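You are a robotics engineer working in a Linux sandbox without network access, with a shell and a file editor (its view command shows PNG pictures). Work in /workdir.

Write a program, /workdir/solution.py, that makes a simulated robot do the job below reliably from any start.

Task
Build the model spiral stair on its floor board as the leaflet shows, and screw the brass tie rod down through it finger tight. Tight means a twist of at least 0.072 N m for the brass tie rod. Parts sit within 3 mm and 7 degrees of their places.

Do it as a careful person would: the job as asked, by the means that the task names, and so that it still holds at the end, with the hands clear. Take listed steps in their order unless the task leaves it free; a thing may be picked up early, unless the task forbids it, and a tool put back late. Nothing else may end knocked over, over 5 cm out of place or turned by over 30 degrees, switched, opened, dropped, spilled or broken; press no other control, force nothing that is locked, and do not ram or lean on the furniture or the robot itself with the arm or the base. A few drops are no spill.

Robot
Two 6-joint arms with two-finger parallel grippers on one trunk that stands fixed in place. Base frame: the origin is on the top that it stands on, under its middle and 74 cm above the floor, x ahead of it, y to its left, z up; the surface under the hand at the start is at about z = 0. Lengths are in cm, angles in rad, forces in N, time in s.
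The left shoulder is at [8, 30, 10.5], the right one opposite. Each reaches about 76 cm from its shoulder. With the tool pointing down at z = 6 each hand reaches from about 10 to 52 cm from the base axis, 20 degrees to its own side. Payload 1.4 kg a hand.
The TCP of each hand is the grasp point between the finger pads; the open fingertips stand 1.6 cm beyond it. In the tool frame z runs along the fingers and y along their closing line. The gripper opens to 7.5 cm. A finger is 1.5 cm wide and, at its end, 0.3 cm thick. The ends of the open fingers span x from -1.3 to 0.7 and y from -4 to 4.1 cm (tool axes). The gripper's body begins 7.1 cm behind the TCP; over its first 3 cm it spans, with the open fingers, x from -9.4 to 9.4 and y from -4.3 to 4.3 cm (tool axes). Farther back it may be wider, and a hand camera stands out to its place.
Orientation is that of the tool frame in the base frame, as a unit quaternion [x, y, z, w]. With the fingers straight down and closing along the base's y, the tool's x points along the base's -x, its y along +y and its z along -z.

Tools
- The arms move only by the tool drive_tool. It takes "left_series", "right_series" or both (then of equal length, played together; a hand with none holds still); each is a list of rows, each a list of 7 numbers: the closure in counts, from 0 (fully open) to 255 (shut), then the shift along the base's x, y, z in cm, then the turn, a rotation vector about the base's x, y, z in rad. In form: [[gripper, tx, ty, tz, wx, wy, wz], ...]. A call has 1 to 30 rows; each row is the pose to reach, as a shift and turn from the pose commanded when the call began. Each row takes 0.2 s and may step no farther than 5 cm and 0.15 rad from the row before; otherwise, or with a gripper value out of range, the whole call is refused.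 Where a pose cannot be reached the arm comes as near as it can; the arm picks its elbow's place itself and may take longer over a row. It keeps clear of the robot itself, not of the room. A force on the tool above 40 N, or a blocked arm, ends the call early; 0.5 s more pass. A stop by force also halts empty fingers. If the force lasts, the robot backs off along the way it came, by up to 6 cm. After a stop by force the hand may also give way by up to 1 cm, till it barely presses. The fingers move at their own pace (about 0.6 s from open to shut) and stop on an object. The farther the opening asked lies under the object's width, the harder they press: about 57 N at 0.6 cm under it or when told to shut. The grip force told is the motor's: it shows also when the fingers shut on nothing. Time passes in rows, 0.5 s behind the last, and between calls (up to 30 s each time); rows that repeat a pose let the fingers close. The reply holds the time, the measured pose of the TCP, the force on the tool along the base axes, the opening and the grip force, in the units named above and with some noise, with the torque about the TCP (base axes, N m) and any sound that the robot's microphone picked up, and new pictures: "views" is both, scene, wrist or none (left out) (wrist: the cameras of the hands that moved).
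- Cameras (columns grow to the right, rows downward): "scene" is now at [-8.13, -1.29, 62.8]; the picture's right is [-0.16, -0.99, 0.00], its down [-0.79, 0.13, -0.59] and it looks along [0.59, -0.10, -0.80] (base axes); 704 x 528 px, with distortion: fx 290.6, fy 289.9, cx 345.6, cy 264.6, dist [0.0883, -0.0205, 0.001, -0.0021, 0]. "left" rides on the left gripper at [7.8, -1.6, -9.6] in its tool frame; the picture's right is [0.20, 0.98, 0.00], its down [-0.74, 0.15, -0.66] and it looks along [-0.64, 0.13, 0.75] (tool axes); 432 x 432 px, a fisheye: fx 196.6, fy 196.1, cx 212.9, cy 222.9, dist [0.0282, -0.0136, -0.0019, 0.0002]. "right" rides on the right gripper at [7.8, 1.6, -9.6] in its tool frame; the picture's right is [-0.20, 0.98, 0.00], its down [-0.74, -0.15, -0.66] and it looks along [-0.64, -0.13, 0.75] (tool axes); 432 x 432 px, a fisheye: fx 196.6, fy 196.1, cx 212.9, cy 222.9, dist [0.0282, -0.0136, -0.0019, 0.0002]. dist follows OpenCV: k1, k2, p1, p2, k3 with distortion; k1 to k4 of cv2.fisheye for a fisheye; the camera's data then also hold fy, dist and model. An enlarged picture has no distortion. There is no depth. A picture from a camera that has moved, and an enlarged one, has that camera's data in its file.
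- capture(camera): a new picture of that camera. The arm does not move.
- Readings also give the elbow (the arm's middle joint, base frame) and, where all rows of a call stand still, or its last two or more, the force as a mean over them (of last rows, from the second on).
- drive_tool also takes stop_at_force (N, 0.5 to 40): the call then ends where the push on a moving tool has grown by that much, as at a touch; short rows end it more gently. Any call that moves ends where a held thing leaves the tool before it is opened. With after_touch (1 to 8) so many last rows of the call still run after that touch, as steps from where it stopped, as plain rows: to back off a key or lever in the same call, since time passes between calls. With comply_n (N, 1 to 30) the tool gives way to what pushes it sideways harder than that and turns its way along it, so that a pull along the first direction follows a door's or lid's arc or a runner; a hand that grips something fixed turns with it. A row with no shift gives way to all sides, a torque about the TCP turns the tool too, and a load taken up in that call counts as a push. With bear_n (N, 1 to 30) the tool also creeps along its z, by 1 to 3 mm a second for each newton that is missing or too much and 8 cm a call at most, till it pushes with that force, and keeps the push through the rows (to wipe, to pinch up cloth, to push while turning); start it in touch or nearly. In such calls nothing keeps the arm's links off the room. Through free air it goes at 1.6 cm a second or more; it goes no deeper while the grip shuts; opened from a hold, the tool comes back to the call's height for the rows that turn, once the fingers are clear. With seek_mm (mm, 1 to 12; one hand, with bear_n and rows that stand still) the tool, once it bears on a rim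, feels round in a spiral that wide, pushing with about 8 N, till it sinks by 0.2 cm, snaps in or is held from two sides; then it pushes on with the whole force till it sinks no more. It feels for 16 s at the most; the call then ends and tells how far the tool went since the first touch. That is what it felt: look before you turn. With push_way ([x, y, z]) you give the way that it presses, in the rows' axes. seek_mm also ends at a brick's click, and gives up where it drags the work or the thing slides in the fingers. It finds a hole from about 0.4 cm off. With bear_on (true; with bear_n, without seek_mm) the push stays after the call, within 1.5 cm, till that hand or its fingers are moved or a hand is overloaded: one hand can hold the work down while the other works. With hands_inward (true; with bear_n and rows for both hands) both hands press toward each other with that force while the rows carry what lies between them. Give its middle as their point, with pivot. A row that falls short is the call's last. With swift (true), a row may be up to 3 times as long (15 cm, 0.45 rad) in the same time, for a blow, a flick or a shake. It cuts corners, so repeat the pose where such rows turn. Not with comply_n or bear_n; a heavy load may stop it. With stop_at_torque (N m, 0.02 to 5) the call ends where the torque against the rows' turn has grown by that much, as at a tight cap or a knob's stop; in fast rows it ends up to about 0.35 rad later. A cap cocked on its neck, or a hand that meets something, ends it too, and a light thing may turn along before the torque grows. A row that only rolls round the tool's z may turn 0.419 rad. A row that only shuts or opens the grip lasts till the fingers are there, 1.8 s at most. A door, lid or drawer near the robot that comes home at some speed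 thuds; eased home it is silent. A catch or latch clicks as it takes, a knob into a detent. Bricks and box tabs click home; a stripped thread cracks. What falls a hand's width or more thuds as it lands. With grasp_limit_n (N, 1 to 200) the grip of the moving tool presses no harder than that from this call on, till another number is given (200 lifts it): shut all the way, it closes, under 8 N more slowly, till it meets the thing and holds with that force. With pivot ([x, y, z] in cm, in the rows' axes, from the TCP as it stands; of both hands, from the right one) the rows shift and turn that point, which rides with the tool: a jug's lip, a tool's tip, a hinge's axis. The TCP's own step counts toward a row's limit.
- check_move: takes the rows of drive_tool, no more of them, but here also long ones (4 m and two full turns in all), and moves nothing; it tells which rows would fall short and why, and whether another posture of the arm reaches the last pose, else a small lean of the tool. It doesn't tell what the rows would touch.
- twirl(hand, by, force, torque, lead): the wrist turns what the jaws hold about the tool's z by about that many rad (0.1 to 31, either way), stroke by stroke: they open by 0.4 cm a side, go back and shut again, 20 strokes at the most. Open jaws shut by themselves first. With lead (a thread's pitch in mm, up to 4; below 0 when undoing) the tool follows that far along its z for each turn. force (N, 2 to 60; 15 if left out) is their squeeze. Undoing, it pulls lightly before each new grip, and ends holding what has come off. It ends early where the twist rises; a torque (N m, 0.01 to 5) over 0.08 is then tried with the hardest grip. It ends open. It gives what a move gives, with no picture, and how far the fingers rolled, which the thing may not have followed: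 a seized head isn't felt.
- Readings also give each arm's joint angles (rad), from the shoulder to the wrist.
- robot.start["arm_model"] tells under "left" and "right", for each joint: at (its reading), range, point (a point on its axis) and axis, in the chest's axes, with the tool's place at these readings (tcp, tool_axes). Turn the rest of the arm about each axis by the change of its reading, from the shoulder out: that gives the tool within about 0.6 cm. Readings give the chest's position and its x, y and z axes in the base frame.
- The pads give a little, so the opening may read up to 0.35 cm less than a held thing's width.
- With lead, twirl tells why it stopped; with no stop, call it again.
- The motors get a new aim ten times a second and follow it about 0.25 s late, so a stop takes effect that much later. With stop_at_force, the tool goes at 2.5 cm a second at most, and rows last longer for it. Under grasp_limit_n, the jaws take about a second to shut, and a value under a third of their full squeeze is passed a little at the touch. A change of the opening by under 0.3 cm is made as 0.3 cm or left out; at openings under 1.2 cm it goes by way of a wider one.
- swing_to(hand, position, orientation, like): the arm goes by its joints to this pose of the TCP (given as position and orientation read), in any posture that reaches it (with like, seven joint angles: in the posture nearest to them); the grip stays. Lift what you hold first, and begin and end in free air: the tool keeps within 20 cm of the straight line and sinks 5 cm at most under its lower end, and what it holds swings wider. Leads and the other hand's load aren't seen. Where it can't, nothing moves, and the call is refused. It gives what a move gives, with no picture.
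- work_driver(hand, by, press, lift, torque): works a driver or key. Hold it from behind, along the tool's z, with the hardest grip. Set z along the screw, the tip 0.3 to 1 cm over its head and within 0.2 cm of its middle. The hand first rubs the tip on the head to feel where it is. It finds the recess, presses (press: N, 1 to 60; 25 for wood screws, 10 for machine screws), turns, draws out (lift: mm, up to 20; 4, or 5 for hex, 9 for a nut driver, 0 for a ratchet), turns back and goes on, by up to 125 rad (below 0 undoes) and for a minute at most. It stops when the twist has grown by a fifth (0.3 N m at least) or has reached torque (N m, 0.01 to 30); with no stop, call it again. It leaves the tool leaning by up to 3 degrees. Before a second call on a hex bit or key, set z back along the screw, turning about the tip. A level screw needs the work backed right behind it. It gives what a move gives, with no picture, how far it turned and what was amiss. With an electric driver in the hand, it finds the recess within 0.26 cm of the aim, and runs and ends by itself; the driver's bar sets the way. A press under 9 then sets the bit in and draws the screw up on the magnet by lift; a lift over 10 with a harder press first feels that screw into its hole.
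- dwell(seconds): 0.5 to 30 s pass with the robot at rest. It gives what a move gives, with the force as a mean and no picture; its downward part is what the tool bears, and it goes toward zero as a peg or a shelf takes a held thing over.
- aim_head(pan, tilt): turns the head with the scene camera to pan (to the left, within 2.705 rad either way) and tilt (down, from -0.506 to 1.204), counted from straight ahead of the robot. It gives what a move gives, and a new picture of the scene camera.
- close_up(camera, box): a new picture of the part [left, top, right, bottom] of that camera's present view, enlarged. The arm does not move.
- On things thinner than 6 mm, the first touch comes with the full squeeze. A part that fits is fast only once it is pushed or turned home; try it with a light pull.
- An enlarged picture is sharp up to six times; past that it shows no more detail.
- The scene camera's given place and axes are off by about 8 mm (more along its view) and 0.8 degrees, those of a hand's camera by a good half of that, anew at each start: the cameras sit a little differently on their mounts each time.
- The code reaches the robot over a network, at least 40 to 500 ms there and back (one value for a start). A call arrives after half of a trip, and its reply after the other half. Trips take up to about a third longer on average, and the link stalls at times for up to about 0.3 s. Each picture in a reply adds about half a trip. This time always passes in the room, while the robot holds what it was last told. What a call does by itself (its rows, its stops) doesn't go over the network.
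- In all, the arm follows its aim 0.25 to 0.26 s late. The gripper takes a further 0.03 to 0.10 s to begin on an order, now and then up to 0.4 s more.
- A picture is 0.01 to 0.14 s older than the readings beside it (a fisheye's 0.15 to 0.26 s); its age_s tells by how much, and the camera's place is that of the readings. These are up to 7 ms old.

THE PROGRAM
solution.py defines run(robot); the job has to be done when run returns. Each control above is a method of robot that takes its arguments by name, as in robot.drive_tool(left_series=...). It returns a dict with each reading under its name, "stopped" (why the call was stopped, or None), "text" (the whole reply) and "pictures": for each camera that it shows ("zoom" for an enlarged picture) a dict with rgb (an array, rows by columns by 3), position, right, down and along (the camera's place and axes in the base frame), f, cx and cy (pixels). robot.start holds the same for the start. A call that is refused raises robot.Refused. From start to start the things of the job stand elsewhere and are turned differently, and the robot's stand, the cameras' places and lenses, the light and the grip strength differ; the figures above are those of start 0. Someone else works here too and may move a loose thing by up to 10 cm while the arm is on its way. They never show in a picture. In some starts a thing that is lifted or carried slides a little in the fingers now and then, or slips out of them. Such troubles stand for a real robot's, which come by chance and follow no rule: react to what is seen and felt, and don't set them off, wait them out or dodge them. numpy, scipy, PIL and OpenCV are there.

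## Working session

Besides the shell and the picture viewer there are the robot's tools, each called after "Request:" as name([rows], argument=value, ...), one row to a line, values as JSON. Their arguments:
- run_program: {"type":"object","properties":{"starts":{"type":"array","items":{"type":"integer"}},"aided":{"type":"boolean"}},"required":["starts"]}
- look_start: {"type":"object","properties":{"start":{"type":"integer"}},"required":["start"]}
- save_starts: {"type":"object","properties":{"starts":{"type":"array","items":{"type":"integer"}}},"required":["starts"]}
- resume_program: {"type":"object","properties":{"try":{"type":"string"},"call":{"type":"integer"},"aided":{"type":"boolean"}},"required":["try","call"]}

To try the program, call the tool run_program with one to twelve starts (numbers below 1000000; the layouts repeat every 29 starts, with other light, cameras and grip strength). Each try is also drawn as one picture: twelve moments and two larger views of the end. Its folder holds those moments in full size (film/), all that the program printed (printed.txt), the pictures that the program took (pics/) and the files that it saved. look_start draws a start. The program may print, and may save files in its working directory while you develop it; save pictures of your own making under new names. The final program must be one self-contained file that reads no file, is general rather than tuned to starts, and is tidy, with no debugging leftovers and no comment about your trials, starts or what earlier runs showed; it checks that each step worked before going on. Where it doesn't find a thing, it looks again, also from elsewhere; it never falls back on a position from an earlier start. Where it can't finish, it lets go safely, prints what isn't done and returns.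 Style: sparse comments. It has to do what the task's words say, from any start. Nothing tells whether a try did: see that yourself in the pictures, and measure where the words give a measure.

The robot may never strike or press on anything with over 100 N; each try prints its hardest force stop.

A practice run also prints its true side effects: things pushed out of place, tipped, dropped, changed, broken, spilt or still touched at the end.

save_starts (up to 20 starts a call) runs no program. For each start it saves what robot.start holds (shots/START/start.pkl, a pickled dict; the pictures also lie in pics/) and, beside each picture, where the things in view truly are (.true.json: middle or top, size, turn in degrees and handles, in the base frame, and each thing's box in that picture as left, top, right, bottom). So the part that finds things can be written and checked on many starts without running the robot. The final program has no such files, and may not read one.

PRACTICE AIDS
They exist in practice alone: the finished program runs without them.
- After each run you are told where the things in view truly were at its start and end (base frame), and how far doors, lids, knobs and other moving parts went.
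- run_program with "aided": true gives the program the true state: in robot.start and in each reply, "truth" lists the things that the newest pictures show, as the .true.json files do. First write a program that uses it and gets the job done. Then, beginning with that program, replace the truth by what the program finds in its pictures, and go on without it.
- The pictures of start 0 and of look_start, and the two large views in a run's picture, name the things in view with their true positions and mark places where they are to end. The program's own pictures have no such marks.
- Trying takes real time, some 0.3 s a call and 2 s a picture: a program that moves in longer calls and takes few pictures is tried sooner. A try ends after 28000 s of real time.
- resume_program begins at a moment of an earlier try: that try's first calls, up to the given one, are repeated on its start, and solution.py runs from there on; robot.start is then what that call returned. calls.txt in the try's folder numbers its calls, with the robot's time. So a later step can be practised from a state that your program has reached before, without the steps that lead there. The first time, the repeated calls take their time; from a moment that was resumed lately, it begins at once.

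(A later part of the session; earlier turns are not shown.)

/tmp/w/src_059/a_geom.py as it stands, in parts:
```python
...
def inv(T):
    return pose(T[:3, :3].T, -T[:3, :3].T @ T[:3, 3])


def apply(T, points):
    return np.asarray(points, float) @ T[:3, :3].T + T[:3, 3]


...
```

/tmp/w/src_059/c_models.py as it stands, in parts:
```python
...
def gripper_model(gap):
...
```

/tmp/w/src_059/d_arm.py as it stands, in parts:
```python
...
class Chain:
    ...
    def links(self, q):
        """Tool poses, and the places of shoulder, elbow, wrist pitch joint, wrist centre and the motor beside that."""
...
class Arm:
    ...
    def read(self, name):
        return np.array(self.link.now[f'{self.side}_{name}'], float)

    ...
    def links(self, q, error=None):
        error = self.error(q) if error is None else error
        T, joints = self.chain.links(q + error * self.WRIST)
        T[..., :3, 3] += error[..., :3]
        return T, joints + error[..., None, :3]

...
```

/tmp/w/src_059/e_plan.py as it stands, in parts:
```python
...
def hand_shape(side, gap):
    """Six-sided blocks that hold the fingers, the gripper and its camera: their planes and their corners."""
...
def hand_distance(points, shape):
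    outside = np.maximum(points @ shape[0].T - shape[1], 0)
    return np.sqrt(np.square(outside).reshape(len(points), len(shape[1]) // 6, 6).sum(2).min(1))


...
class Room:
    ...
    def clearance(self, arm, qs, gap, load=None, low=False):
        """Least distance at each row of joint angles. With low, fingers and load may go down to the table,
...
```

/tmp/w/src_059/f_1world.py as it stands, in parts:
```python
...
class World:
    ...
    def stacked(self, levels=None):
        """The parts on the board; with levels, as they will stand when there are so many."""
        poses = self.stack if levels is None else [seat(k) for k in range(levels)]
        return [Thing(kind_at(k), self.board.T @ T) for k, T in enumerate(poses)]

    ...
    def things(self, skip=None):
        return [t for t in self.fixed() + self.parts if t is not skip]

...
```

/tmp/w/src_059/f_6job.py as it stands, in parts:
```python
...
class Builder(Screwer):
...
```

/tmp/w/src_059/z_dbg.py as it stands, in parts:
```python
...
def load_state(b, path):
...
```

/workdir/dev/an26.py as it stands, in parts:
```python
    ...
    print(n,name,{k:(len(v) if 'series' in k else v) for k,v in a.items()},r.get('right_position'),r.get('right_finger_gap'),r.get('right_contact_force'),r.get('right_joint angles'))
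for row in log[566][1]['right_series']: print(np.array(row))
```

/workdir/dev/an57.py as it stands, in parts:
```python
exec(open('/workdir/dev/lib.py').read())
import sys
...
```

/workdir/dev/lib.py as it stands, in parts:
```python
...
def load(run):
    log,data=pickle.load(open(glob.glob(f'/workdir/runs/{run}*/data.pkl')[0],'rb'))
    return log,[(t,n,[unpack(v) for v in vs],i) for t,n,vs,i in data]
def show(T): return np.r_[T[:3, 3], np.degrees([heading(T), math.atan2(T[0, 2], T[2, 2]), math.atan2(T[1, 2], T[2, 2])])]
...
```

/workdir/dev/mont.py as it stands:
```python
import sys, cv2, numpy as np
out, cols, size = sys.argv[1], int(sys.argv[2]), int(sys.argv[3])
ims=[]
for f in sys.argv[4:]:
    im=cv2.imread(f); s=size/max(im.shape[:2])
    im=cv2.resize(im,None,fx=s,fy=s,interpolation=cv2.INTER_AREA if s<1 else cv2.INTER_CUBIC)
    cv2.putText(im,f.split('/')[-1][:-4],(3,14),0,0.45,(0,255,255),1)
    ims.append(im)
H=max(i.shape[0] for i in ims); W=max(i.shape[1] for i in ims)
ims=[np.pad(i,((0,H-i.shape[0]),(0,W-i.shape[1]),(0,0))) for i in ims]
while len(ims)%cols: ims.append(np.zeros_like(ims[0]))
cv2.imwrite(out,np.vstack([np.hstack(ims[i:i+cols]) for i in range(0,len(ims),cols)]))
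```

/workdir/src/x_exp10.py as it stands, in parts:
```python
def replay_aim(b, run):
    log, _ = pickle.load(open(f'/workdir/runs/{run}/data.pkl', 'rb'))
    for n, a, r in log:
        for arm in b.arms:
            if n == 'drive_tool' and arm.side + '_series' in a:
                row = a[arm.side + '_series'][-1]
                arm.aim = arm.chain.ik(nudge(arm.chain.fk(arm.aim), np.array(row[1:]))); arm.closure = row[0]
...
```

```bash
cd /workdir; sed -n 78,110p src/c_search.py; cat > dev/an60.py <<'E'
exec(open('/workdir/dev/lib.py').read())
run='059_start165'
log,data=pickle.load(open(f'/workdir/runs/{run}/data.pkl','rb'))
import types
class R:
    Refused=Exception
    start=None
first=None
for k in range(len(log)):
    pass
print(log[0][2].keys())
for k in (442,443,444,445):
    n,a,r=log[k]; print(k+1,n,r.get('text','')[:600].replace('\n',' | '))
rows=np.array(log[444][1]['right_series']); print(rows)
E
python3 dev/an60.py; ls shots | tr '\n' ' '
```

```text
    points = np.where(np.isinf(depth)[:, None], aims, eye + rays * np.minimum(depth, 1e3)[:, None])
    groups = [('wood', 0.4, np.isin(material, (FLOOR, WOOD))), ('dark', 0.1, material == BLACK), ('red', 0.05, material == RED),
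              ('wood', -0.15, material == WALL), ('wood', -0.3, np.isinf(depth) & (aims[:, 2] == 0))]
    return [(name, weight, points[chosen][:int(200 * abs(weight))]) for name, weight, chosen in groups if chosen.any()]


class Kind:
    def __init__(self, name, solids, pattern, cell=0.9, fan=None, post=None):
        self.name, self.solids, self.pattern, self.fan, self.post = name, solids, pattern, fan, post
        self.balls = dots(solids, cell)
        self.skin = fan and dots(solids, 0.4)[:, :3]


TREAD = Kind('tread', tread_model(), part_pattern(-STEP_TURN / 2, STEP_TURN / 2, [(-0.15, 5.36), (0, 5.79), (0.15, 6.21)]),
             fan=(-STEP_TURN / 2, STEP_TURN / 2), post=(0, 5.79))
LANDING = Kind('landing', landing_model(), part_pattern(-STEP_TURN / 2, 2 * STEP_TURN, [(0, 5.79), (0.45, 6.55), (0.9, 6.55)]),
               fan=(-STEP_TURN / 2, 2 * STEP_TURN), post=(0.436, 6.55))
BOARD = Kind('floor board', board_model(), board_pattern(), 1.0)
ROD = Kind('tie rod', rod_model(), rod_pattern())
STAND = Kind('rod stand', stand_model(), None)
RACK = Kind('rod in its stand', STAND.solids + placed(ROD.solids, pose(None, ROD_FOOT * UP)), rack_pattern(), 1.6)
LEAFLET = Kind('leaflet', [Solid(np.add(block([0, 0.3], [-21, 21], [0])[:, None], on_leaflet([(0, 0), (0, 29.7)])).reshape(-1, 3), TABLE)],
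               leaflet_pattern(), 2.0)


def search(pattern, view, maps, low, high, rest=np.eye(4), cell=0.3, turns=60, most=12):
    """Best poses, with their scores, of a thing that rests on the table between two corners."""
    groups = [(name, weight / len(points), apply(rest, points)) for name, weight, points in pattern]
    pad = int(max(np.linalg.norm(points[:, :2], axis=1).max() for _, _, points in groups) / cell) + 2
    nx, ny = (np.subtract(high, low) / cell).astype(int) + 1
    x, y = np.meshgrid(low[0] + np.arange(-pad, nx + pad) * cell, low[1] + np.arange(-pad, ny + pad) * cell, indexing='ij')
    layers = {}
    best, best_turn = np.full((nx, ny), -9, np.float32), np.zeros((nx, ny))
dict_keys(['stopped', 'text', 'taken'])
443 close_up 5.37 times; it has an f, cx and cy of its own
444 check_move every row is in reach
445 drive_tool t: 630.1 | left_position: [22.82, 53.59, 25.21] | left_orientation: [-0.444, 0.867, 0.104, 0.202] | left_contact_force: [-0.3, -0.7, 0.0] | left_wrist_torque: [-0.02, 0.0, 0.01] | left_finger_gap: 3.28 | left_gripper_force: 0.0 | left_joint angles: [-0.953, -0.075, 0.0, 1.396, 1.361, 1.569, -0.003] | left_elbow: [5.98, 29.99, 36.8] | right_position: [23.02, -53.17, 25.36] | right_orientation: [0.435, 0.871, -0.114, 0.199] | right_contact_force: [2.8, -3.0, 3.7] | right_wrist_torque: [-0.07, -0.04, -0.06] | right_finger_gap: 3.29 | right_gripper_force: 0.0 | right_joint angles: [-0.92, -0.084, 0.0, 1.398, 1.365, 1.599, -0.0
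446 drive_tool t: 631.6 | left_position: [22.82, 53.59, 25.21] | left_orientation: [-0.444, 0.867, 0.104, 0.202] | left_contact_force: [-0.6, -0.6, -0.4] | left_wrist_torque: [0.01, -0.06, 0.0] | left_finger_gap: 3.28 | left_gripper_force: 0.0 | left_joint angles: [-0.953, -0.075, 0.0, 1.396, 1.361, 1.569, -0.003] | left_elbow: [5.98, 29.99, 36.8] | right_position: [22.39, -53.47, 25.29] | right_orientation: [0.445, 0.866, -0.112, 0.196] | right_contact_force: [-0.4, -0.5, -0.6] | right_wrist_torque: [0.04, 0.07, -0.01] | right_finger_gap: 3.29 | right_gripper_force: 0.1 | right_joint angles: [-0.949, -0.084, 0.0, 1.398, 1.37, 1.588, -0.
[[143.     1.09  -0.38   0.88   0.04  -0.03  -0.05]
 [143.     2.01  -0.86   1.48   0.06  -0.04  -0.11]
 [143.     3.34  -1.64   2.37   0.09  -0.05  -0.19]
 [143.     4.62  -2.49   3.25   0.12  -0.07  -0.27]
 [143.     5.85  -3.4    4.12   0.16  -0.08  -0.35]
 [143.     7.01  -4.37   5.     0.19  -0.1   -0.43]
 [143.     8.11  -5.4    5.87   0.23  -0.11  -0.51]
 [143.     9.14  -6.49   6.73   0.26  -0.13  -0.59]
 [143.     9.79  -7.24   7.31   0.29  -0.14  -0.64]
 [143.    10.1   -7.62   7.59   0.3   -0.14  -0.66]
 [143.    10.42  -9.12   7.3    0.26  -0.14  -0.67]
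 [143.    11.88 -10.69   7.29   0.25  -0.15  -0.73]
 [143.    13.85 -13.19   7.28   0.24  -0.17  -0.82]
 [143.    15.56 -15.86   7.26   0.23  -0.18  -0.92]
 [143.    16.98 -18.66   7.24   0.22  -0.2   -1.01]
 [143.    18.11 -21.57   7.22   0.21  -0.21  -1.11]
 [143.    18.94 -24.55   7.2    0.2   -0.22  -1.2 ]
 [143.    19.47 -27.58   7.17   0.19  -0.24  -1.3 ]
 [143.    19.7  -30.62   7.14   0.17  -0.25  -1.39]
 [143.    19.63 -33.64   7.12   0.16  -0.26  -1.48]
 [143.    19.26 -36.62   7.09   0.15  -0.27  -1.58]
 [143.    18.6  -39.53   7.05   0.13  -0.28  -1.67]
 [143.    17.67 -42.33   7.02   0.11  -0.29  -1.77]
 [143.    16.48 -45.     6.99   0.1   -0.3   -1.86]
 [143.    15.04 -47.53   6.95   0.08  -0.31  -1.95]
 [143.    13.37 -49.88   6.91   0.06  -0.32  -2.05]
 [143.    11.49 -52.03   6.87   0.04  -0.33  -2.14]
 [143.     9.42 -53.97   6.83   0.02  -0.34  -2.23]
 [143.     7.19 -55.69   6.79   0.    -0.34  -2.33]
 [143.     5.63 -56.7    6.76  -0.01  -0.35  -2.39]]
0 1 10 102 105 11 117 12 125 13 14 15 154 16 17 18 19 2 20 21 22 23 24 25 26 27 28 3 4 5 6 7 8 9 
```

Request:
save_starts(starts=[160,161,165,166])

```text
shots/160: start.pkl, pics/000_scene.true.json, pics/000_right.true.json, pics/000_left.true.json
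shots/161: start.pkl, pics/000_scene.true.json, pics/000_right.true.json, pics/000_left.true.json
shots/165: start.pkl, pics/000_scene.true.json, pics/000_right.true.json, pics/000_left.true.json
shots/166: start.pkl, pics/000_scene.true.json, pics/000_right.true.json, pics/000_left.true.json
```

```bash
cd /workdir; cat >> dev/lib.py <<'E'
class Still:
    class Refused(Exception): pass
    def __init__(self, start, log, n):
        self.start = dict(pickle.load(open(f'/workdir/shots/{start}/start.pkl','rb')))
        for _,_,r in log[:n]: self.start.update({k:v for k,v in r.items() if k!='text'})
def builder_at(run, start, state, n):
    log,_=pickle.load(open(f'/workdir/runs/{run}/data.pkl','rb'))
    b=Builder(Still(start,log,n)); load_state(b,f'/workdir/runs/{run}/state_{state}.pkl'); return b
E
cat > dev/an60.py <<'E'
exec(open('/workdir/dev/lib.py').read())
b=builder_at('059_start165',165,'0443',443); w=b.world; arm=b.arms[1]
room=w.room(arm,w.things())
print('tool',show(arm.tool),'clear',room.clearance(arm,arm.joints,arm.gap))
route=room.route(arm,arm.parked,arm.gap,None)
print(route, arm.joints)
qs=np.linspace(arm.joints,route[0],25)
skin=np.vstack([apply(t.T,t.kind.skin) for t in w.stacked()])
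for q in qs:
    T=arm.links(q)[0]
    loc=apply(inv(T),skin)
    d=np.array([(loc@s.normals.T-s.offsets).max(-1) for s in gripper_model(3.3)]).min(0)
    print(T[:3,3],room.clearance(arm,q,arm.gap),round(d.min(),2),skin[d.argmin()], round(hand_distance(loc,hand_shape('right',3.3)).min(),2))
E
python3 dev/an60.py
```

```text
tool [ 16.08   5.12  18.64  93.04 179.77 167.04] clear [-0.32]
[[ 0.89  0.09  1.23  1.35  1.53  0.05]
 [-0.95 -0.07  1.4   1.36  1.57  0.  ]] [ 1.24  0.38  1.11  1.48  1.47 -0.23]
[16.08  5.12 18.64] [-0.32] 0.53 [17.12  5.21 16.7 ] 0.0
[16.56  4.9  18.95] [-0.32] 0.17 [15.16  5.35 17.38] 0.0
[17.04  4.66 19.26] [-0.32] -0.12 [15.21  5.01 18.08] 0.0
[17.51  4.42 19.57] [-0.32] 0.02 [15.99  5.   18.11] 0.0
[17.98  4.17 19.87] [-0.14] 0.2 [16.31  4.73 18.11] 0.16
[18.44  3.91 20.18] [0.23] 0.37 [16.41  4.35 18.08] 0.49
[18.9   3.64 20.49] [0.77] 0.78 [16.7   4.51 18.08] 1.05
[19.35  3.36 20.8 ] [1.41] 1.21 [16.7   4.51 18.08] 1.69
[19.8   3.08 21.11] [1.46] 1.6 [19.06  0.02 23.26] 1.84
[20.24  2.79 21.42] [1.4] 1.79 [18.93  0.08 23.24] 1.77
[20.67  2.49 21.73] [1.35] 1.75 [18.93  0.08 23.24] 1.73
[21.1   2.18 22.03] [1.33] 1.73 [19.06  0.02 23.26] 1.7
[21.52  1.87 22.34] [1.33] 1.73 [19.06  0.02 23.26] 1.7
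[21.93  1.55 22.65] [1.35] 1.76 [19.06  0.02 23.26] 1.72
[22.34  1.22 22.96] [1.4] 1.8 [19.06  0.02 23.26] 1.76
[22.74  0.89 23.27] [1.48] 1.87 [19.06  0.02 23.26] 1.83
[23.14  0.55 23.57] [1.69] 1.96 [19.06  0.02 23.26] 2.01
[23.52  0.2  23.88] [2.02] 2.07 [19.06  0.02 23.26] 2.3
[23.9  -0.15 24.19] [2.42] 2.2 [19.06  0.02 23.26] 2.68
[24.27 -0.51 24.5 ] [2.87] 2.36 [19.06  0.02 23.26] 3.12
[24.63 -0.88 24.8 ] [3.33] 2.56 [19.06  0.02 23.26] 3.58
[24.99 -1.25 25.11] [3.81] 3.0 [19.06 -0.   23.09] 4.07
[25.33 -1.62 25.42] [4.] 3.41 [18.86 -0.21 23.14] 4.58
[25.67 -2.   25.73] [4.] 3.82 [18.86 -0.21 23.14] 5.09
[26.   -2.39 26.03] [4.] 4.23 [18.86 -0.21 23.14] 5.61
```

```bash
cd /workdir; R=runs/059_start166; grep -n -E "CHOSE|SETBACK|SEATED|BARRED|gripped|near|in hand|TEXT|restage|fallen|set down" $R/log.txt | cut -c1-200 | tail -75
```

```text
421:[281 454s] near [ 0.9   0.72  0.22 -0.57  0.2  -0.18] 0.915
427:[285 463s] gripped 1.78 26.0 [-0.32 -0.86 -0.48 -0.34  0.41  0.06]
428:[288 466s] in hand [-0.15 -1.67  0.22 -1.46 -0.21 -2.98] 0.906 1.76
451:[310 498s] SEATED 5 0.975
454:[311 502s] CHOSE left tread [ 42.4   10.52   0.   -20.73   0.     0.  ] grasp yaw -36.0 tilt 0.42 [-0.56  0.4   1.97] False
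462:[318 512s] near [ 0.46 -0.07 -0.19  0.45  0.48  0.17] 0.912
470:[324 523s] gripped 0.0 45.9 [0.34 0.62 0.72 0.02 0.2  0.07]
471:[324 523s] SETBACK the grasp missed pick:1971 < step:2152 < advance:2649 < proceed:2686 < work:2709
537:[342 538s] CHOSE left tread [ 43.09   9.69   0.   -16.15   0.     0.  ] grasp yaw -36.0 tilt 0.42 [-0.56  0.4   1.97] False
542:[349 561s] near [ 0.88  0.48 -0.74  0.23  0.49  0.21] 0.919
546:[353 569s] gripped 0.0 36.5 [-0.07  0.56  0.58  0.09  0.18  0.01]
547:[353 569s] SETBACK the grasp missed pick:1971 < step:2152 < advance:2649 < proceed:2686 < work:2709
609:[371 584s] CHOSE left tread [ 43.74   9.01   0.   -26.28   0.     0.  ] grasp yaw -36.0 tilt 0.42 [-0.56  0.4   1.97] False
630:[381 613s] near [-0.91  0.94 -0.31  0.18  0.06  0.14] 0.953
634:[385 622s] gripped 0.0 0.2 [-0.22  0.34  0.16  0.12  0.02  0.27]
635:[385 622s] SETBACK the grasp missed pick:1971 < step:2152 < advance:2649 < proceed:2686 < work:2709
698:[403 637s] CHOSE left tread [ 44.27   7.81   0.   -20.49   0.     0.  ] grasp yaw -36.0 tilt 0.42 [-0.56  0.4   1.97] False
715:[413 665s] near [-1.    1.42  0.26  0.01  0.32  0.18] 0.943
726:[420 680s] gripped 0.0 36.5 [-0.35  0.33  0.99 -0.33 -0.15 -0.14]
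727:[420 680s] SETBACK the grasp missed pick:1971 < step:2152 < advance:2649 < proceed:2686 < work:2709
788:[438 695s] CHOSE left tread [44.72  7.11  0.   -9.95  0.    0.  ] grasp yaw -36.0 tilt 0.42 [-0.56  0.4   1.97] False
813:[448 724s] near [ 0.53 -0.33 -0.62  0.22  0.43  0.41] 0.912
817:[452 732s] gripped 0.0 0.2 [ 0.21 -0.34  0.04 -0.02 -0.31 -0.13]
818:[452 732s] SETBACK the grasp missed pick:1971 < step:2152 < advance:2649 < proceed:2686 < work:2709
881:[470 747s] CHOSE right tread [18.27  6.12  0.   31.46  0.    0.  ] grasp yaw 72.0 tilt 0.42 [-0.21 -0.65  2.22] False
892:[482 779s] near [ 1.13 -0.42 -0.74 -0.27  0.14 -0.23] 0.914
900:[487 790s] gripped 1.89 26.9 [ 0.39 -0.28  0.68 -0.34 -0.3  -0.16]
901:[490 792s] in hand [-0.44 -0.56  0.29 -0.06  0.14 -0.44] 0.875 1.89
918:[507 817s] SEATED 6 0.538
921:[508 821s] CHOSE right tread [ 16.77 -21.54   0.    74.88   0.     0.  ] grasp yaw 24.0 tilt 0.42 [-0.63 -0.28  1.97] False
926:[515 831s] near [ 0.77  0.36 -0.13 -0.82 -0.37 -0.33] 0.964
930:[518 838s] gripped 1.89 26.9 [-0.45  0.85 -0.28  0.63  0.53  0.09]
932:[520 842s] SETBACK stopped in row 7 (right hand): the held thing left the tool; the commanded pose is now the measured one send:873 < follow:909 < line:931 < pick:1975 < step:2152 < advance:2649 <
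1001:[543 854s] fallen [ 0.89 -0.45  0.01] [ 19.05 -20.71   1.03] 248 [ 0 10] 9.01
1002:[544 854s] restage tread [ 19.05 -20.71   1.03  75.22  89.25 -88.51] 9.831 [ 24.01 -35.28   0.    -4.7    0.     0.  ]
1003:[544 854s] CHOSE right tread [ 19.05 -20.71   1.03  75.22  89.25 -88.51] grasp yaw -80.0 tilt 1.222 [5.83 0.98 4.24] [ 24.01 -35.28   0.    -4.7    0.     0.  ]
1013:[548 911s] sight fallen [-2.59 -2.05  0.17 -1.03  0.89 -0.26] ground [ 0.   -0.   -0.05]
1014:[552 916s] near [ 0.46  0.38 -0.02 -1.14 -0.76 -0.45] 0.926
1026:[559 930s] fallen [ 0.89 -0.45  0.01] [ 18.79 -20.92   1.  ] 250 [0 8] 13.155
1028:[562 936s] restage tread [ 18.79 -20.92   1.    73.65  89.61 -89.24] 12.097 [ 29.63 -39.     0.    -0.84   0.     0.  ]
1029:[562 936s] CHOSE right tread [ 18.79 -20.92   1.    73.65  89.61 -89.24] grasp yaw -80.0 tilt 1.396 [5.83 0.97 4.07] [ 29.63 -39.     0.    -0.84   0.     0.  ]
1034:[566 972s] sight fallen [ 2.42 -0.54  0.02  0.26 -0.39 -0.29] ground [-0.  0.  0.]
1035:[570 977s] near [ 0.14 -0.53  1.11 -0.33  0.04 -0.19] 0.905
1047:[577 992s] fallen [ 0.89 -0.46  0.01] [ 19.03 -20.97   1.  ] 250 [ 0 10] 12.677
1049:[580 998s] restage tread [ 19.03 -20.97   1.    73.76  89.36 -88.76] 11.657 [ 23.79 -43.41   0.   -40.26   0.     0.  ]
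1050:[580 998s] CHOSE right tread [ 19.03 -20.97   1.    73.76  89.36 -88.76] grasp yaw 120.0 tilt 1.745 [5.56 0.77 3.74] [ 23.79 -43.41   0.   -40.26   0.     0.  ]
1058:[584 1033s] sight fallen [ 2.44  0.29  2.39  0.07 -0.08 -0.52] ground [ 0.12 -0.03 -0.22]
1059:[588 1038s] near [ 0.67 -0.47 -0.45 -0.   -0.07 -0.17] 0.9
1065:[593 1048s] gripped 0.3 30.8 [ 0.21  0.19 -0.17 -0.12 -0.21 -0.7 ]
1066:[596 1051s] in hand [-0.58 -0.85 -0.17  1.2   0.44  0.03] 0.977 0.3
1067:[596 1051s] set down [-0.3  -0.82  0.49] [ 23.79 -43.41   2.76] 0
1069:[600 1059s] in hand [-0.29 -0.66 -0.4  -0.51 -0.27  0.07] 0.973 0.3
1090:[605 1068s] SETBACK the tread does not stand where it was put set_down:2147 < advance:2667 < proceed:2686 < work:2709
1152:[622 1080s] fallen [-0.62 -0.79 -0.01] [ 24.87 -42.65   1.04] 158 [  0 108] 4.314
1153:[623 1080s] restage tread [ 24.87 -42.65   1.04 -32.63 -90.53 -90.42] 7.115 [ 29.55 -39.48   0.    12.79   0.     0.  ]
1154:[623 1080s] CHOSE right tread [ 24.87 -42.65   1.04 -32.63 -90.53 -90.42] grasp yaw 80.0 tilt 1.047 [6.12 0.66 4.93] [ 29.55 -39.48   0.    12.79   0.     0.  ]
1177:[627 1132s] sight fallen [2.37 0.23 1.61 1.08 0.44 0.49] ground [ 0.07  0.11 -0.08]
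1178:[631 1138s] near [ 0.24  0.78 -0.83 -0.02  0.    0.08] 0.906
1184:[636 1148s] gripped 0.3 30.9 [-0.99  0.05  0.3   0.5  -0.21 -0.22]
1185:[639 1150s] in hand [ 0.41 -0.12  0.21  0.14 -0.14 -0.21] 0.932 0.3
1186:[639 1150s] set down [ 0.02 -0.33  0.94] [ 29.55 -39.48   0.23] 0
1188:[643 1157s] in hand [ 0.26 -0.7  -0.75  0.11 -0.02 -0.02] 0.935 0.3
1197:[648 1166s] CHOSE right tread [ 29.55 -39.48   0.    12.79   0.     0.  ] grasp yaw 36.0 tilt 0.42 [-0.56 -0.4   1.97] False
1206:[655 1178s] near [ 0.72 -0.09 -0.69 -0.25  0.36  0.12] 0.895
1217:[662 1192s] gripped 1.92 28.7 [0.55 1.4  0.38 0.03 0.6  0.1 ]
1218:[665 1194s] in hand [ 0.57 -0.42  0.03  0.28  0.07  0.43] 0.912 1.89
1240:[685 1227s] SEATED 7 0.175
1243:[686 1231s] CHOSE left tread [46.05  5.84  0.   12.64  0.    0.  ] grasp yaw -84.0 tilt 0.42 [-0.07  0.68  2.22] False
1274:[699 1258s] near [ 0.43  3.15  0.65 -0.41 -0.32  0.67] 0.896
1284:[706 1272s] gripped 0.05 0.1 [-0.35 -0.46 -0.74 -1.41  0.05  0.32]
1285:[706 1272s] SETBACK the grasp missed pick:1971 < step:2152 < advance:2649 < proceed:2686 < work:2709
1342:[724 1287s] CHOSE left tread [45.75  5.01  0.    8.97  0.    0.  ] grasp yaw -84.0 tilt 0.42 [-0.07  0.68  2.22] False
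1361:[731 1311s] near [-0.1   0.46 -0.49  0.03  0.02  0.33] 0.892
1365:[735 1320s] gripped 0.0 45.7 [-0.37 -0.19  0.71 -0.98 -0.31  0.01]
1366:[735 1320s] SETBACK the grasp missed pick:1971 < step:2152 < advance:2649 < proceed:2686 < work:2709
```

```bash
cd /workdir; R=runs/059_start166; sed -n 454,472p $R/log.txt | cut -c1-200; ls $R | grep -E "d03[1-9]" | tr '\n' ' '; python3 dev/mont.py /tmp/w/m1.png 2 900 $R/d0318_near.jpg $R/d0349_near.jpg $R/d0381_near.jpg $R/d0731_near.jpg $R/d0281_near.jpg $R/d0655_near.jpg; python3 - <<'E'
import pickle
log,_=pickle.load(open('/workdir/runs/059_start166/data.pkl','rb'))
for k in list(range(319,327))+list(range(350,355)):
    n,a,r=log[k]
    print(k+1,n,r.get('t'),r.get('left_position'),r.get('left_finger_gap'),r.get('left_gripper_force'),r.get('left_contact_force'),r.get('stopped'), a.get('grasp_limit_n'), a.get('left_series',[[0]])[-1][0])
E
```

```text
[311 502s] CHOSE left tread [ 42.4   10.52   0.   -20.73   0.     0.  ] grasp yaw -36.0 tilt 0.42 [-0.56  0.4   1.97] False
[311 502s] route left 2 [[32.0, -0.0, 18.0], [42.0, 11.0, 10.0]]
[314 508s]    detect False tread 0.93 [ 42.22  11.1   -0.41 -20.17   1.18  -0.5 ] 0.932 151
[314 508s]    detect False landing 0.559 [ 42.3   11.    -0.56 -37.34   0.85   0.12] 0.251 77
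[314 508s]    detect True tread 0.428 [  38.82    3.31    0.04 -161.79   -0.09    0.12] 0.518 50
[314 508s]    detect True tread 0.41 [ 42.72  12.15  -0.39 -32.2    1.06   1.08] 0.595 104
[314 508s]    detect True tread 0.408 [ 30.48   3.17   0.14 -14.7    0.08   0.08] 0.487 44
[314 508s] glance innovation [ 1.75 -5.8   4.14 -0.51 -1.18 -0.56] 1 1
[318 512s] near [ 0.46 -0.07 -0.19  0.45  0.48  0.17] 0.912
[319 516s]     settle [-0.6   0.26 -3.44  0.01  0.19  0.02]
[320 517s]       pulse [0.   8.92 0.   0.   0.   0.  ] got [ 1.75  1.1  -0.32  0.41  0.85  0.47] slack [ 0.   16.27  0.    0.    0.    0.  ]
[320 517s]     settle [-0.25  0.74 -3.07 -0.05  0.14  0.08]
[321 519s]       pulse [0.   7.87 0.   0.   3.12 0.  ] got [-2.86  6.    0.29 -0.62 10.39 -0.75] slack [ 0.   20.97  0.    0.   21.92  0.  ]
[321 519s]     settle [-1.25 -2.02 -0.6  -0.7   0.11 -0.26]
[322 521s]       pulse [  0.     0.     0.     0.   -12.6    3.95] got [ -0.99   0.23  -0.14  -0.24 -12.61   0.2 ] slack [ 0.    0.    0.    0.   15.54 11.14]
[322 521s]     settle [-0.54 -0.46 -0.72 -0.09 -0.18 -0.07]
[324 523s] gripped 0.0 45.9 [0.34 0.62 0.72 0.02 0.2  0.07]
[324 523s] SETBACK the grasp missed pick:1971 < step:2152 < advance:2649 < proceed:2686 < work:2709
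[324 523s] STATE 0324
d0310_sight.jpg d0314_glance.jpg d0318_near.jpg d0332_find.jpg d0334_level.jpg d0335_level.jpg d0336_find.jpg d0345_glance.jpg d0349_near.jpg d0361_find.jpg d0363_level.jpg d0364_level.jpg d0365_find.jpg d0374_stair.jpg d0377_glance.jpg d0381_near.jpg d0393_find.jpg d0395_level.jpg d0396_level.jpg d0397_find.jpg 320 drive_tool 517.2 [42.03, 9.93, 3.33] 3.35 0.1 [-2.0, 0.2, 0.3] None None 143
321 drive_tool 518.9 [42.14, 10.2, 3.06] 3.35 0.0 [-1.1, -0.2, 0.1] None None 143
322 drive_tool 520.6 [42.07, 10.05, 3.08] 3.35 0.1 [-0.2, 0.2, 0.4] None None 143
323 drive_tool 521.9 [42.06, 10.04, 3.08] 1.35 0.0 [-0.3, -0.9, -0.5] None 30 255
324 drive_tool 523.2 [42.06, 10.03, 3.08] 0.0 45.9 [-0.7, -0.2, -0.3] None 30 255
325 drive_tool 524.6 [42.06, 10.03, 3.08] 3.29 0.0 [0.6, -0.5, 0.9] None 30 143
326 drive_tool 526.9 [41.99, 10.06, 6.11] 3.29 0.1 [-1.1, 0.0, -1.0] None None 143
327 drive_tool 529.4 [41.92, 10.19, 9.09] 3.29 0.0 [-2.4, 0.4, -1.4] None None 143
351 drive_tool 566.4 [42.52, 9.1, 3.16] 3.29 0.0 [1.1, 0.1, -0.1] None None 143
352 drive_tool 567.7 [42.52, 9.11, 3.16] 1.4 0.1 [-0.1, 0.7, 0.2] None 30 255
353 drive_tool 569.0 [42.52, 9.11, 3.16] 0.0 36.5 [-0.9, 0.2, -0.2] None 30 255
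354 drive_tool 570.5 [42.52, 9.11, 3.16] 3.29 0.0 [-0.5, 0.0, 0.0] None 30 143
355 drive_tool 572.8 [42.54, 9.1, 6.28] 3.29 0.1 [0.4, 0.7, 0.0] None None 143
```

View /tmp/w/m1.png

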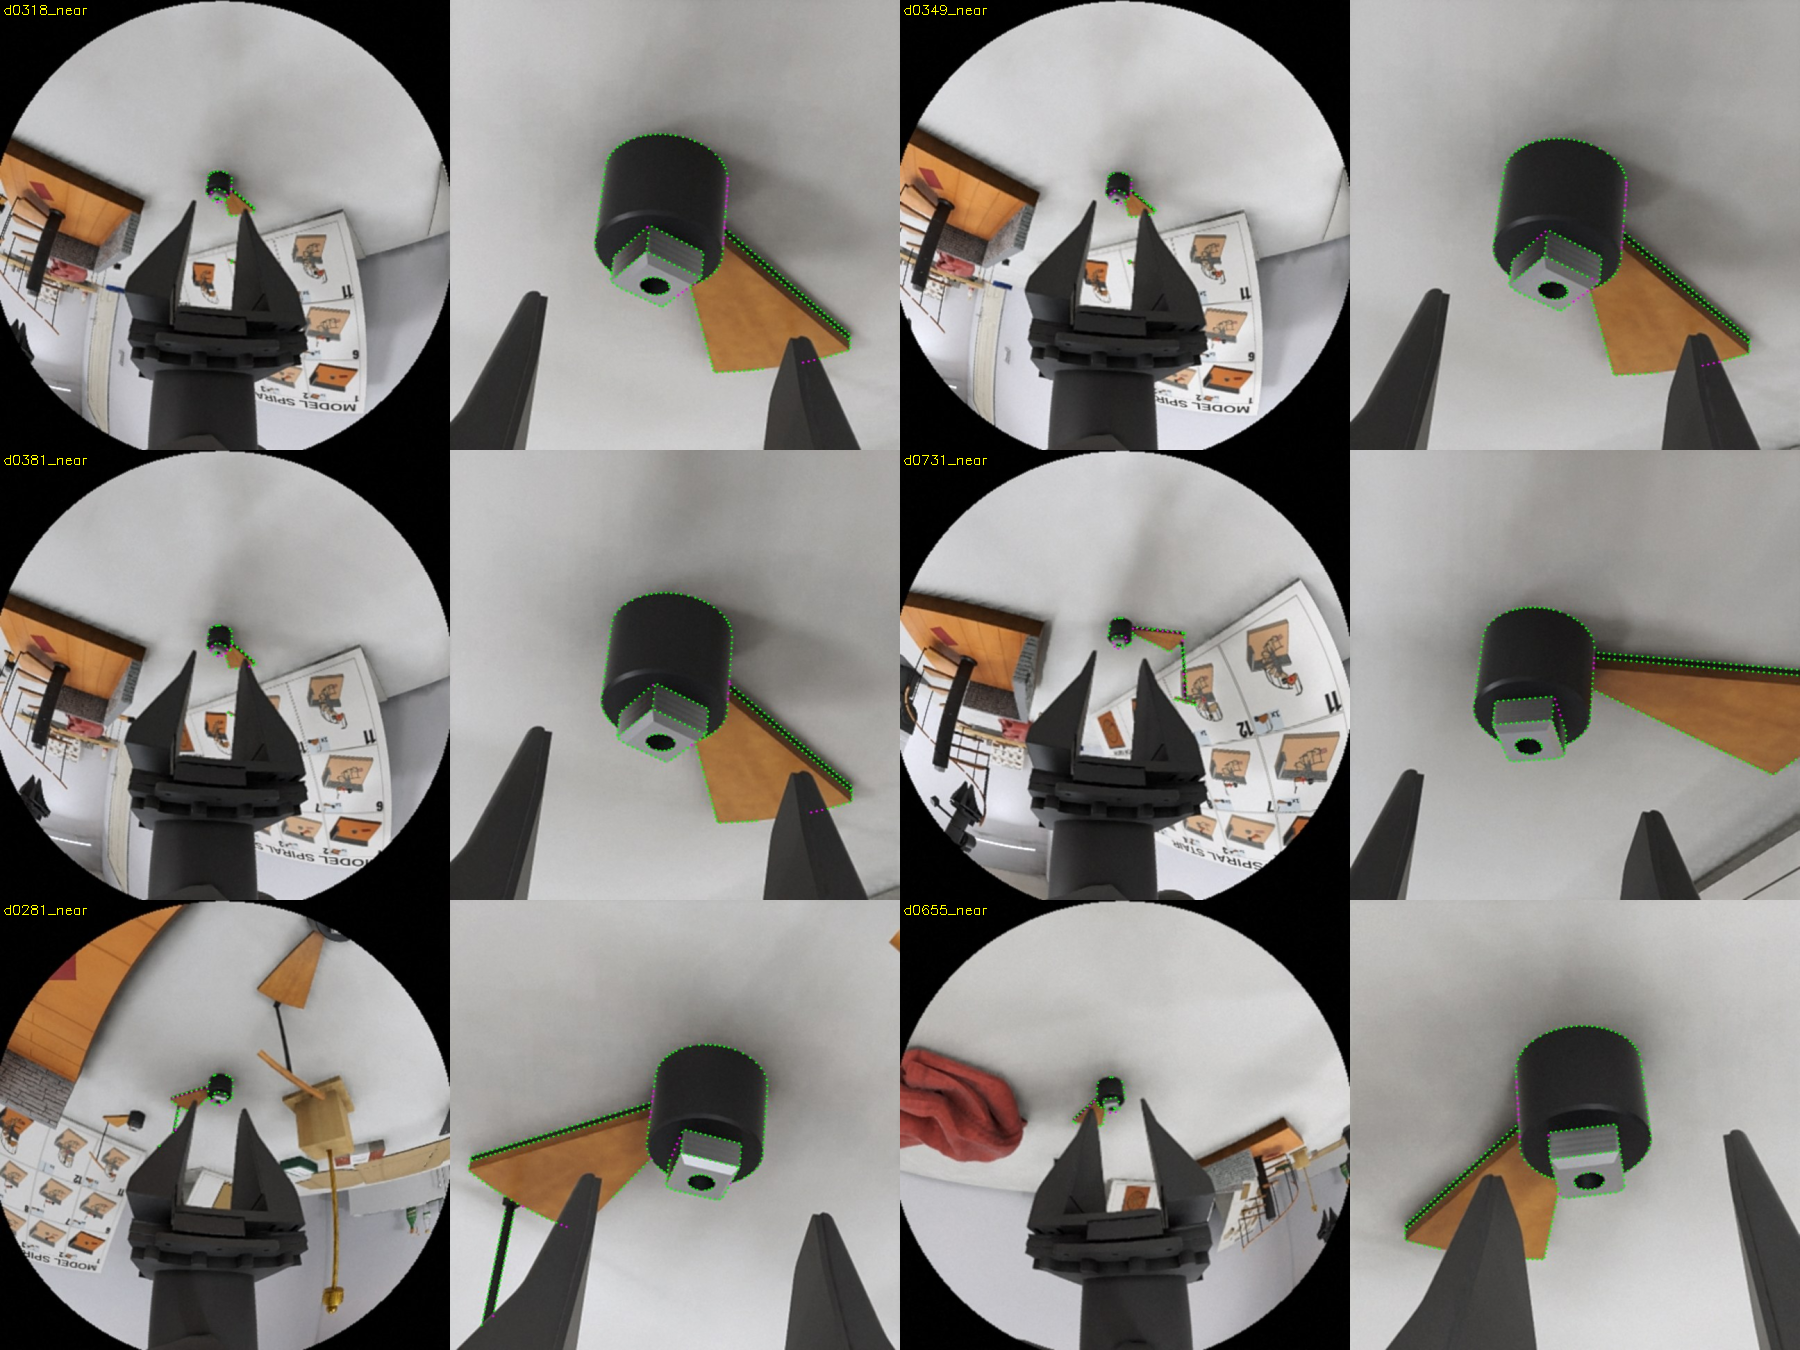

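```bash
cd /workdir; R=runs/059_start166; grep -h "mount" runs/059_*/log.txt runs/051_*/log.txt | cut -c1-120 | awk 'NR%4==2 || NR%4==0' | head -50; echo; grep -E "mount|CHOSE|gripped|in hand" $R/log.txt | head -32 | cut -c1-170
```

```text
[5 2s] mount left [ 0.02  0.08  0.22 -0.05  0.07  0.11] 0.355
[11 9s] mount right [ 0.12  0.06 -0.18 -0.12  0.29  0.21] 0.854
[5 4s] mount left [ 0.04  0.04 -0.04  0.06  0.21 -0.02] 0.779
[11 14s] mount right [ 0.07  0.05 -0.11 -0.16  0.18  0.13] 0.803
[5 4s] mount left [ 0.05  0.05 -0.07 -0.05  0.11  0.18] 0.775
[11 11s] mount right [ 0.    0.04  0.05 -0.2   0.24  0.08] 0.926
[794 1184s] STOPPED stopped in row 3 (right hand): the torque grew by the amount asked; the commanded pose is now the me
[5 2s] mount left [ 0.05  0.09 -0.09 -0.06  0.14  0.18] 0.648
[11 11s] mount right [ 0.1   0.05 -0.18 -0.1   0.2   0.16] 0.821
[791 1236s] STOPPED stopped in row 3 (left hand): the torque grew by the amount asked; the commanded pose is now the mea
[5 4s] mount left [ 0.06  0.08 -0.04  0.02  0.2   0.13] 0.728
[11 13s] mount right [ 0.02  0.04 -0.04 -0.23  0.17  0.18] 0.876
[683 995s] STOPPED stopped in row 3 (left hand): the torque grew by the amount asked; the commanded pose is now the meas
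[5 2s] mount left [ 0.05  0.05 -0.04  0.04  0.2   0.07] 0.806
[11 10s] mount right [ 0.1   0.06 -0.14 -0.15  0.22  0.3 ] 0.876
[5 3s] mount left [-0.67  0.14  0.96  0.03  0.1   0.07] 0.712
[11 14s] mount right [ 0.06  0.04 -0.16 -0.01  0.16  0.15] 0.842
[5 4s] mount left [ 0.07  0.07 -0.05 -0.29  0.25  0.25] 0.752
[11 13s] mount right [ 0.14  0.04 -0.24 -0.24  0.23  0.17] 0.866
[708 1066s] STOPPED stopped in row 5 (left hand): the torque grew by the amount asked; the commanded pose is now the mea
[5 4s] mount left [-0.01  0.06 -0.   -0.02  0.14 -0.09] 0.703
[11 11s] mount right [-0.02  0.03  0.18 -0.05 -0.02  0.18] 0.446
[654 975s] STOPPED stopped in row 3 (right hand): the torque grew by the amount asked; the commanded pose is now the mea
[5 3s] mount left [ 0.01  0.06  0.02  0.09  0.17 -0.12] 0.798
[11 12s] mount right [ 0.07  0.05 -0.1  -0.11  0.21  0.22] 0.827
[756 1192s] STOPPED stopped in row 5 (right hand): the torque grew by the amount asked; the commanded pose is now the me
[5 3s] mount left [ 0.04  0.06 -0.05  0.14  0.16  0.15] 0.803
[11 10s] mount right [ 0.07  0.03 -0.14 -0.2   0.18  0.03] 0.799
[765 1142s] STOPPED stopped in row 3 (right hand): the torque grew by the amount asked; the commanded pose is now the me
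[5 5s] mount left [ 0.03  0.03 -0.09  0.04  0.15  0.26] 0.77
[11 15s] mount right [-0.11 -0.06  0.19  0.22  0.1  -0.1 ] 0.532
[657 1273s] STOPPED stopped in row 3 (left hand): the torque grew by the amount asked; the commanded pose is now the mea
[5 4s] mount left [ 0.08  0.06 -0.22  0.13  0.16  0.12] 0.702
[11 13s] mount right [ 0.04  0.02 -0.1  -0.28  0.09  0.19] 0.828
[750 1170s] STOPPED stopped in row 4 (right hand): the torque grew by the amount asked; the commanded pose is now the me
[5 4s] mount left [ 0.06  0.06 -0.08  0.05  0.2   0.03] 0.78
[11 14s] mount right [ 0.14  0.04 -0.21 -0.13  0.21  0.19] 0.849
[744 1309s] STOPPED stopped in row 3 (right hand): the torque grew by the amount asked; the commanded pose is now the me
[5 4s] mount left [-0.03  0.09  0.11  0.04  0.19  0.  ] 0.751
[11 13s] mount right [ 0.01  0.03 -0.05 -0.16  0.21  0.13] 0.808
[729 1265s] STOPPED stopped in row 3 (right hand): the torque grew by the amount asked; the commanded pose is now the me
[5 4s] mount left [ 0.05  0.02 -0.11 -0.08  0.17  0.15] 0.804
[11 15s] mount right [ 0.12  0.07 -0.23 -0.17  0.13  0.17] 0.749
[711 1262s] STOPPED stopped in row 4 (left hand): the torque grew by the amount asked; the commanded pose is now the mea
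[5 3s] mount left [-0.26  0.12  0.49  0.02  0.09 -0.07] 0.647
[11 11s] mount right [-0.05  0.03  0.11 -0.14  0.25 -0.09] 0.819
[645 1109s] STOPPED stopped in row 4 (right hand): the torque grew by the amount asked; the commanded pose is now the me
[5 4s] mount left [ 0.12  0.05 -0.16  0.11  0.09 -0.22] 0.76
[11 13s] mount right [ 0.04  0.04 -0.14 -0.19  0.27  0.11] 0.828
[693 1017s] STOPPED stopped in row 3 (right hand): the torque grew by the amount asked; the commanded pose is now the me

[1 0s] mount left [-0.41 -0.04  0.64  0.14  0.06 -0.1 ] 0.891
[5 3s] mount left [-0.67  0.14  0.96  0.03  0.1   0.07] 0.712
[7 9s] mount right [ 0.14 -0.23  0.31  0.05  0.14 -0.02] 0.974
[11 14s] mount right [ 0.06  0.04 -0.16 -0.01  0.16  0.15] 0.842
[23 22s] CHOSE right tread [43.11 -1.37  0.   17.06  0.    0.  ] grasp yaw -12.0 tilt 0.28 [-0.45  0.1   2.  ] False
[38 62s] gripped 1.89 28.1 [-0.2   0.17  0.55  0.24 -0.37 -0.09]
[41 65s] in hand [ 0.38  0.05 -1.69 -0.05  0.36 -0.12] 0.879 1.89
[77 124s] CHOSE right tread [ 23.03 -31.01   0.   156.07   0.     0.  ] grasp yaw 168.0 tilt 0.42 [ 0.67 -0.14  1.97] False
[92 157s] gripped 1.92 28.1 [ 0.7  -0.31 -0.08  0.22 -1.03 -0.14]
[95 160s] in hand [ 0.49 -1.08  0.14  0.55  0.57  0.4 ] 0.833 1.92
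[127 206s] CHOSE right tread [ 35.39 -26.95   0.   159.73   0.     0.  ] grasp yaw 180.0 tilt 0.42 [ 0.69 -0.    1.97] False
[137 227s] gripped 1.89 27.1 [ 0.78  0.27 -0.18 -0.16  0.09  0.2 ]
[140 230s] in hand [ 0.21 -0.14 -0.43 -0.05 -0.06  0.71] 0.903 1.89
[165 265s] CHOSE right tread [ 12.57   4.36   0.   158.05   0.     0.  ] grasp yaw -168.0 tilt 0.28 [0.45 0.1  2.  ] False
[176 288s] gripped 1.89 27.9 [ 0.35  0.01 -0.22 -0.15  0.24  0.65]
[179 290s] in hand [ 0.68 -0.41 -0.23  0.01  0.04  0.02] 0.907 1.89
[212 341s] CHOSE right tread [ 13.69  -1.21   0.   -77.69   0.     0.  ] grasp yaw 168.0 tilt 0.42 [ 0.67 -0.14  1.97] False
[225 364s] gripped 1.92 28.0 [ 0.49  0.04  0.54 -0.1  -0.11  0.01]
[228 367s] in hand [ 0.79 -1.5  -0.1   0.86  0.33  1.39] 0.868 1.89
[268 428s] CHOSE left tread [30.81 12.52  0.    0.57  0.    0.  ] grasp yaw 36.0 tilt 0.42 [-0.56 -0.4   1.97] False
[285 463s] gripped 1.78 26.0 [-0.32 -0.86 -0.48 -0.34  0.41  0.06]
[288 466s] in hand [-0.15 -1.67  0.22 -1.46 -0.21 -2.98] 0.906 1.76
[311 502s] CHOSE left tread [ 42.4   10.52   0.   -20.73   0.     0.  ] grasp yaw -36.0 tilt 0.42 [-0.56  0.4   1.97] False
[324 523s] gripped 0.0 45.9 [0.34 0.62 0.72 0.02 0.2  0.07]
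[342 538s] CHOSE left tread [ 43.09   9.69   0.   -16.15   0.     0.  ] grasp yaw -36.0 tilt 0.42 [-0.56  0.4   1.97] False
[353 569s] gripped 0.0 36.5 [-0.07  0.56  0.58  0.09  0.18  0.01]
[371 584s] CHOSE left tread [ 43.74   9.01   0.   -26.28   0.     0.  ] grasp yaw -36.0 tilt 0.42 [-0.56  0.4   1.97] False
[385 622s] gripped 0.0 0.2 [-0.22  0.34  0.16  0.12  0.02  0.27]
[403 637s] CHOSE left tread [ 44.27   7.81   0.   -20.49   0.     0.  ] grasp yaw -36.0 tilt 0.42 [-0.56  0.4   1.97] False
[420 680s] gripped 0.0 36.5 [-0.35  0.33  0.99 -0.33 -0.15 -0.14]
[438 695s] CHOSE left tread [44.72  7.11  0.   -9.95  0.    0.  ] grasp yaw -36.0 tilt 0.42 [-0.56  0.4   1.97] False
[452 732s] gripped 0.0 0.2 [ 0.21 -0.34  0.04 -0.02 -0.31 -0.13]
```

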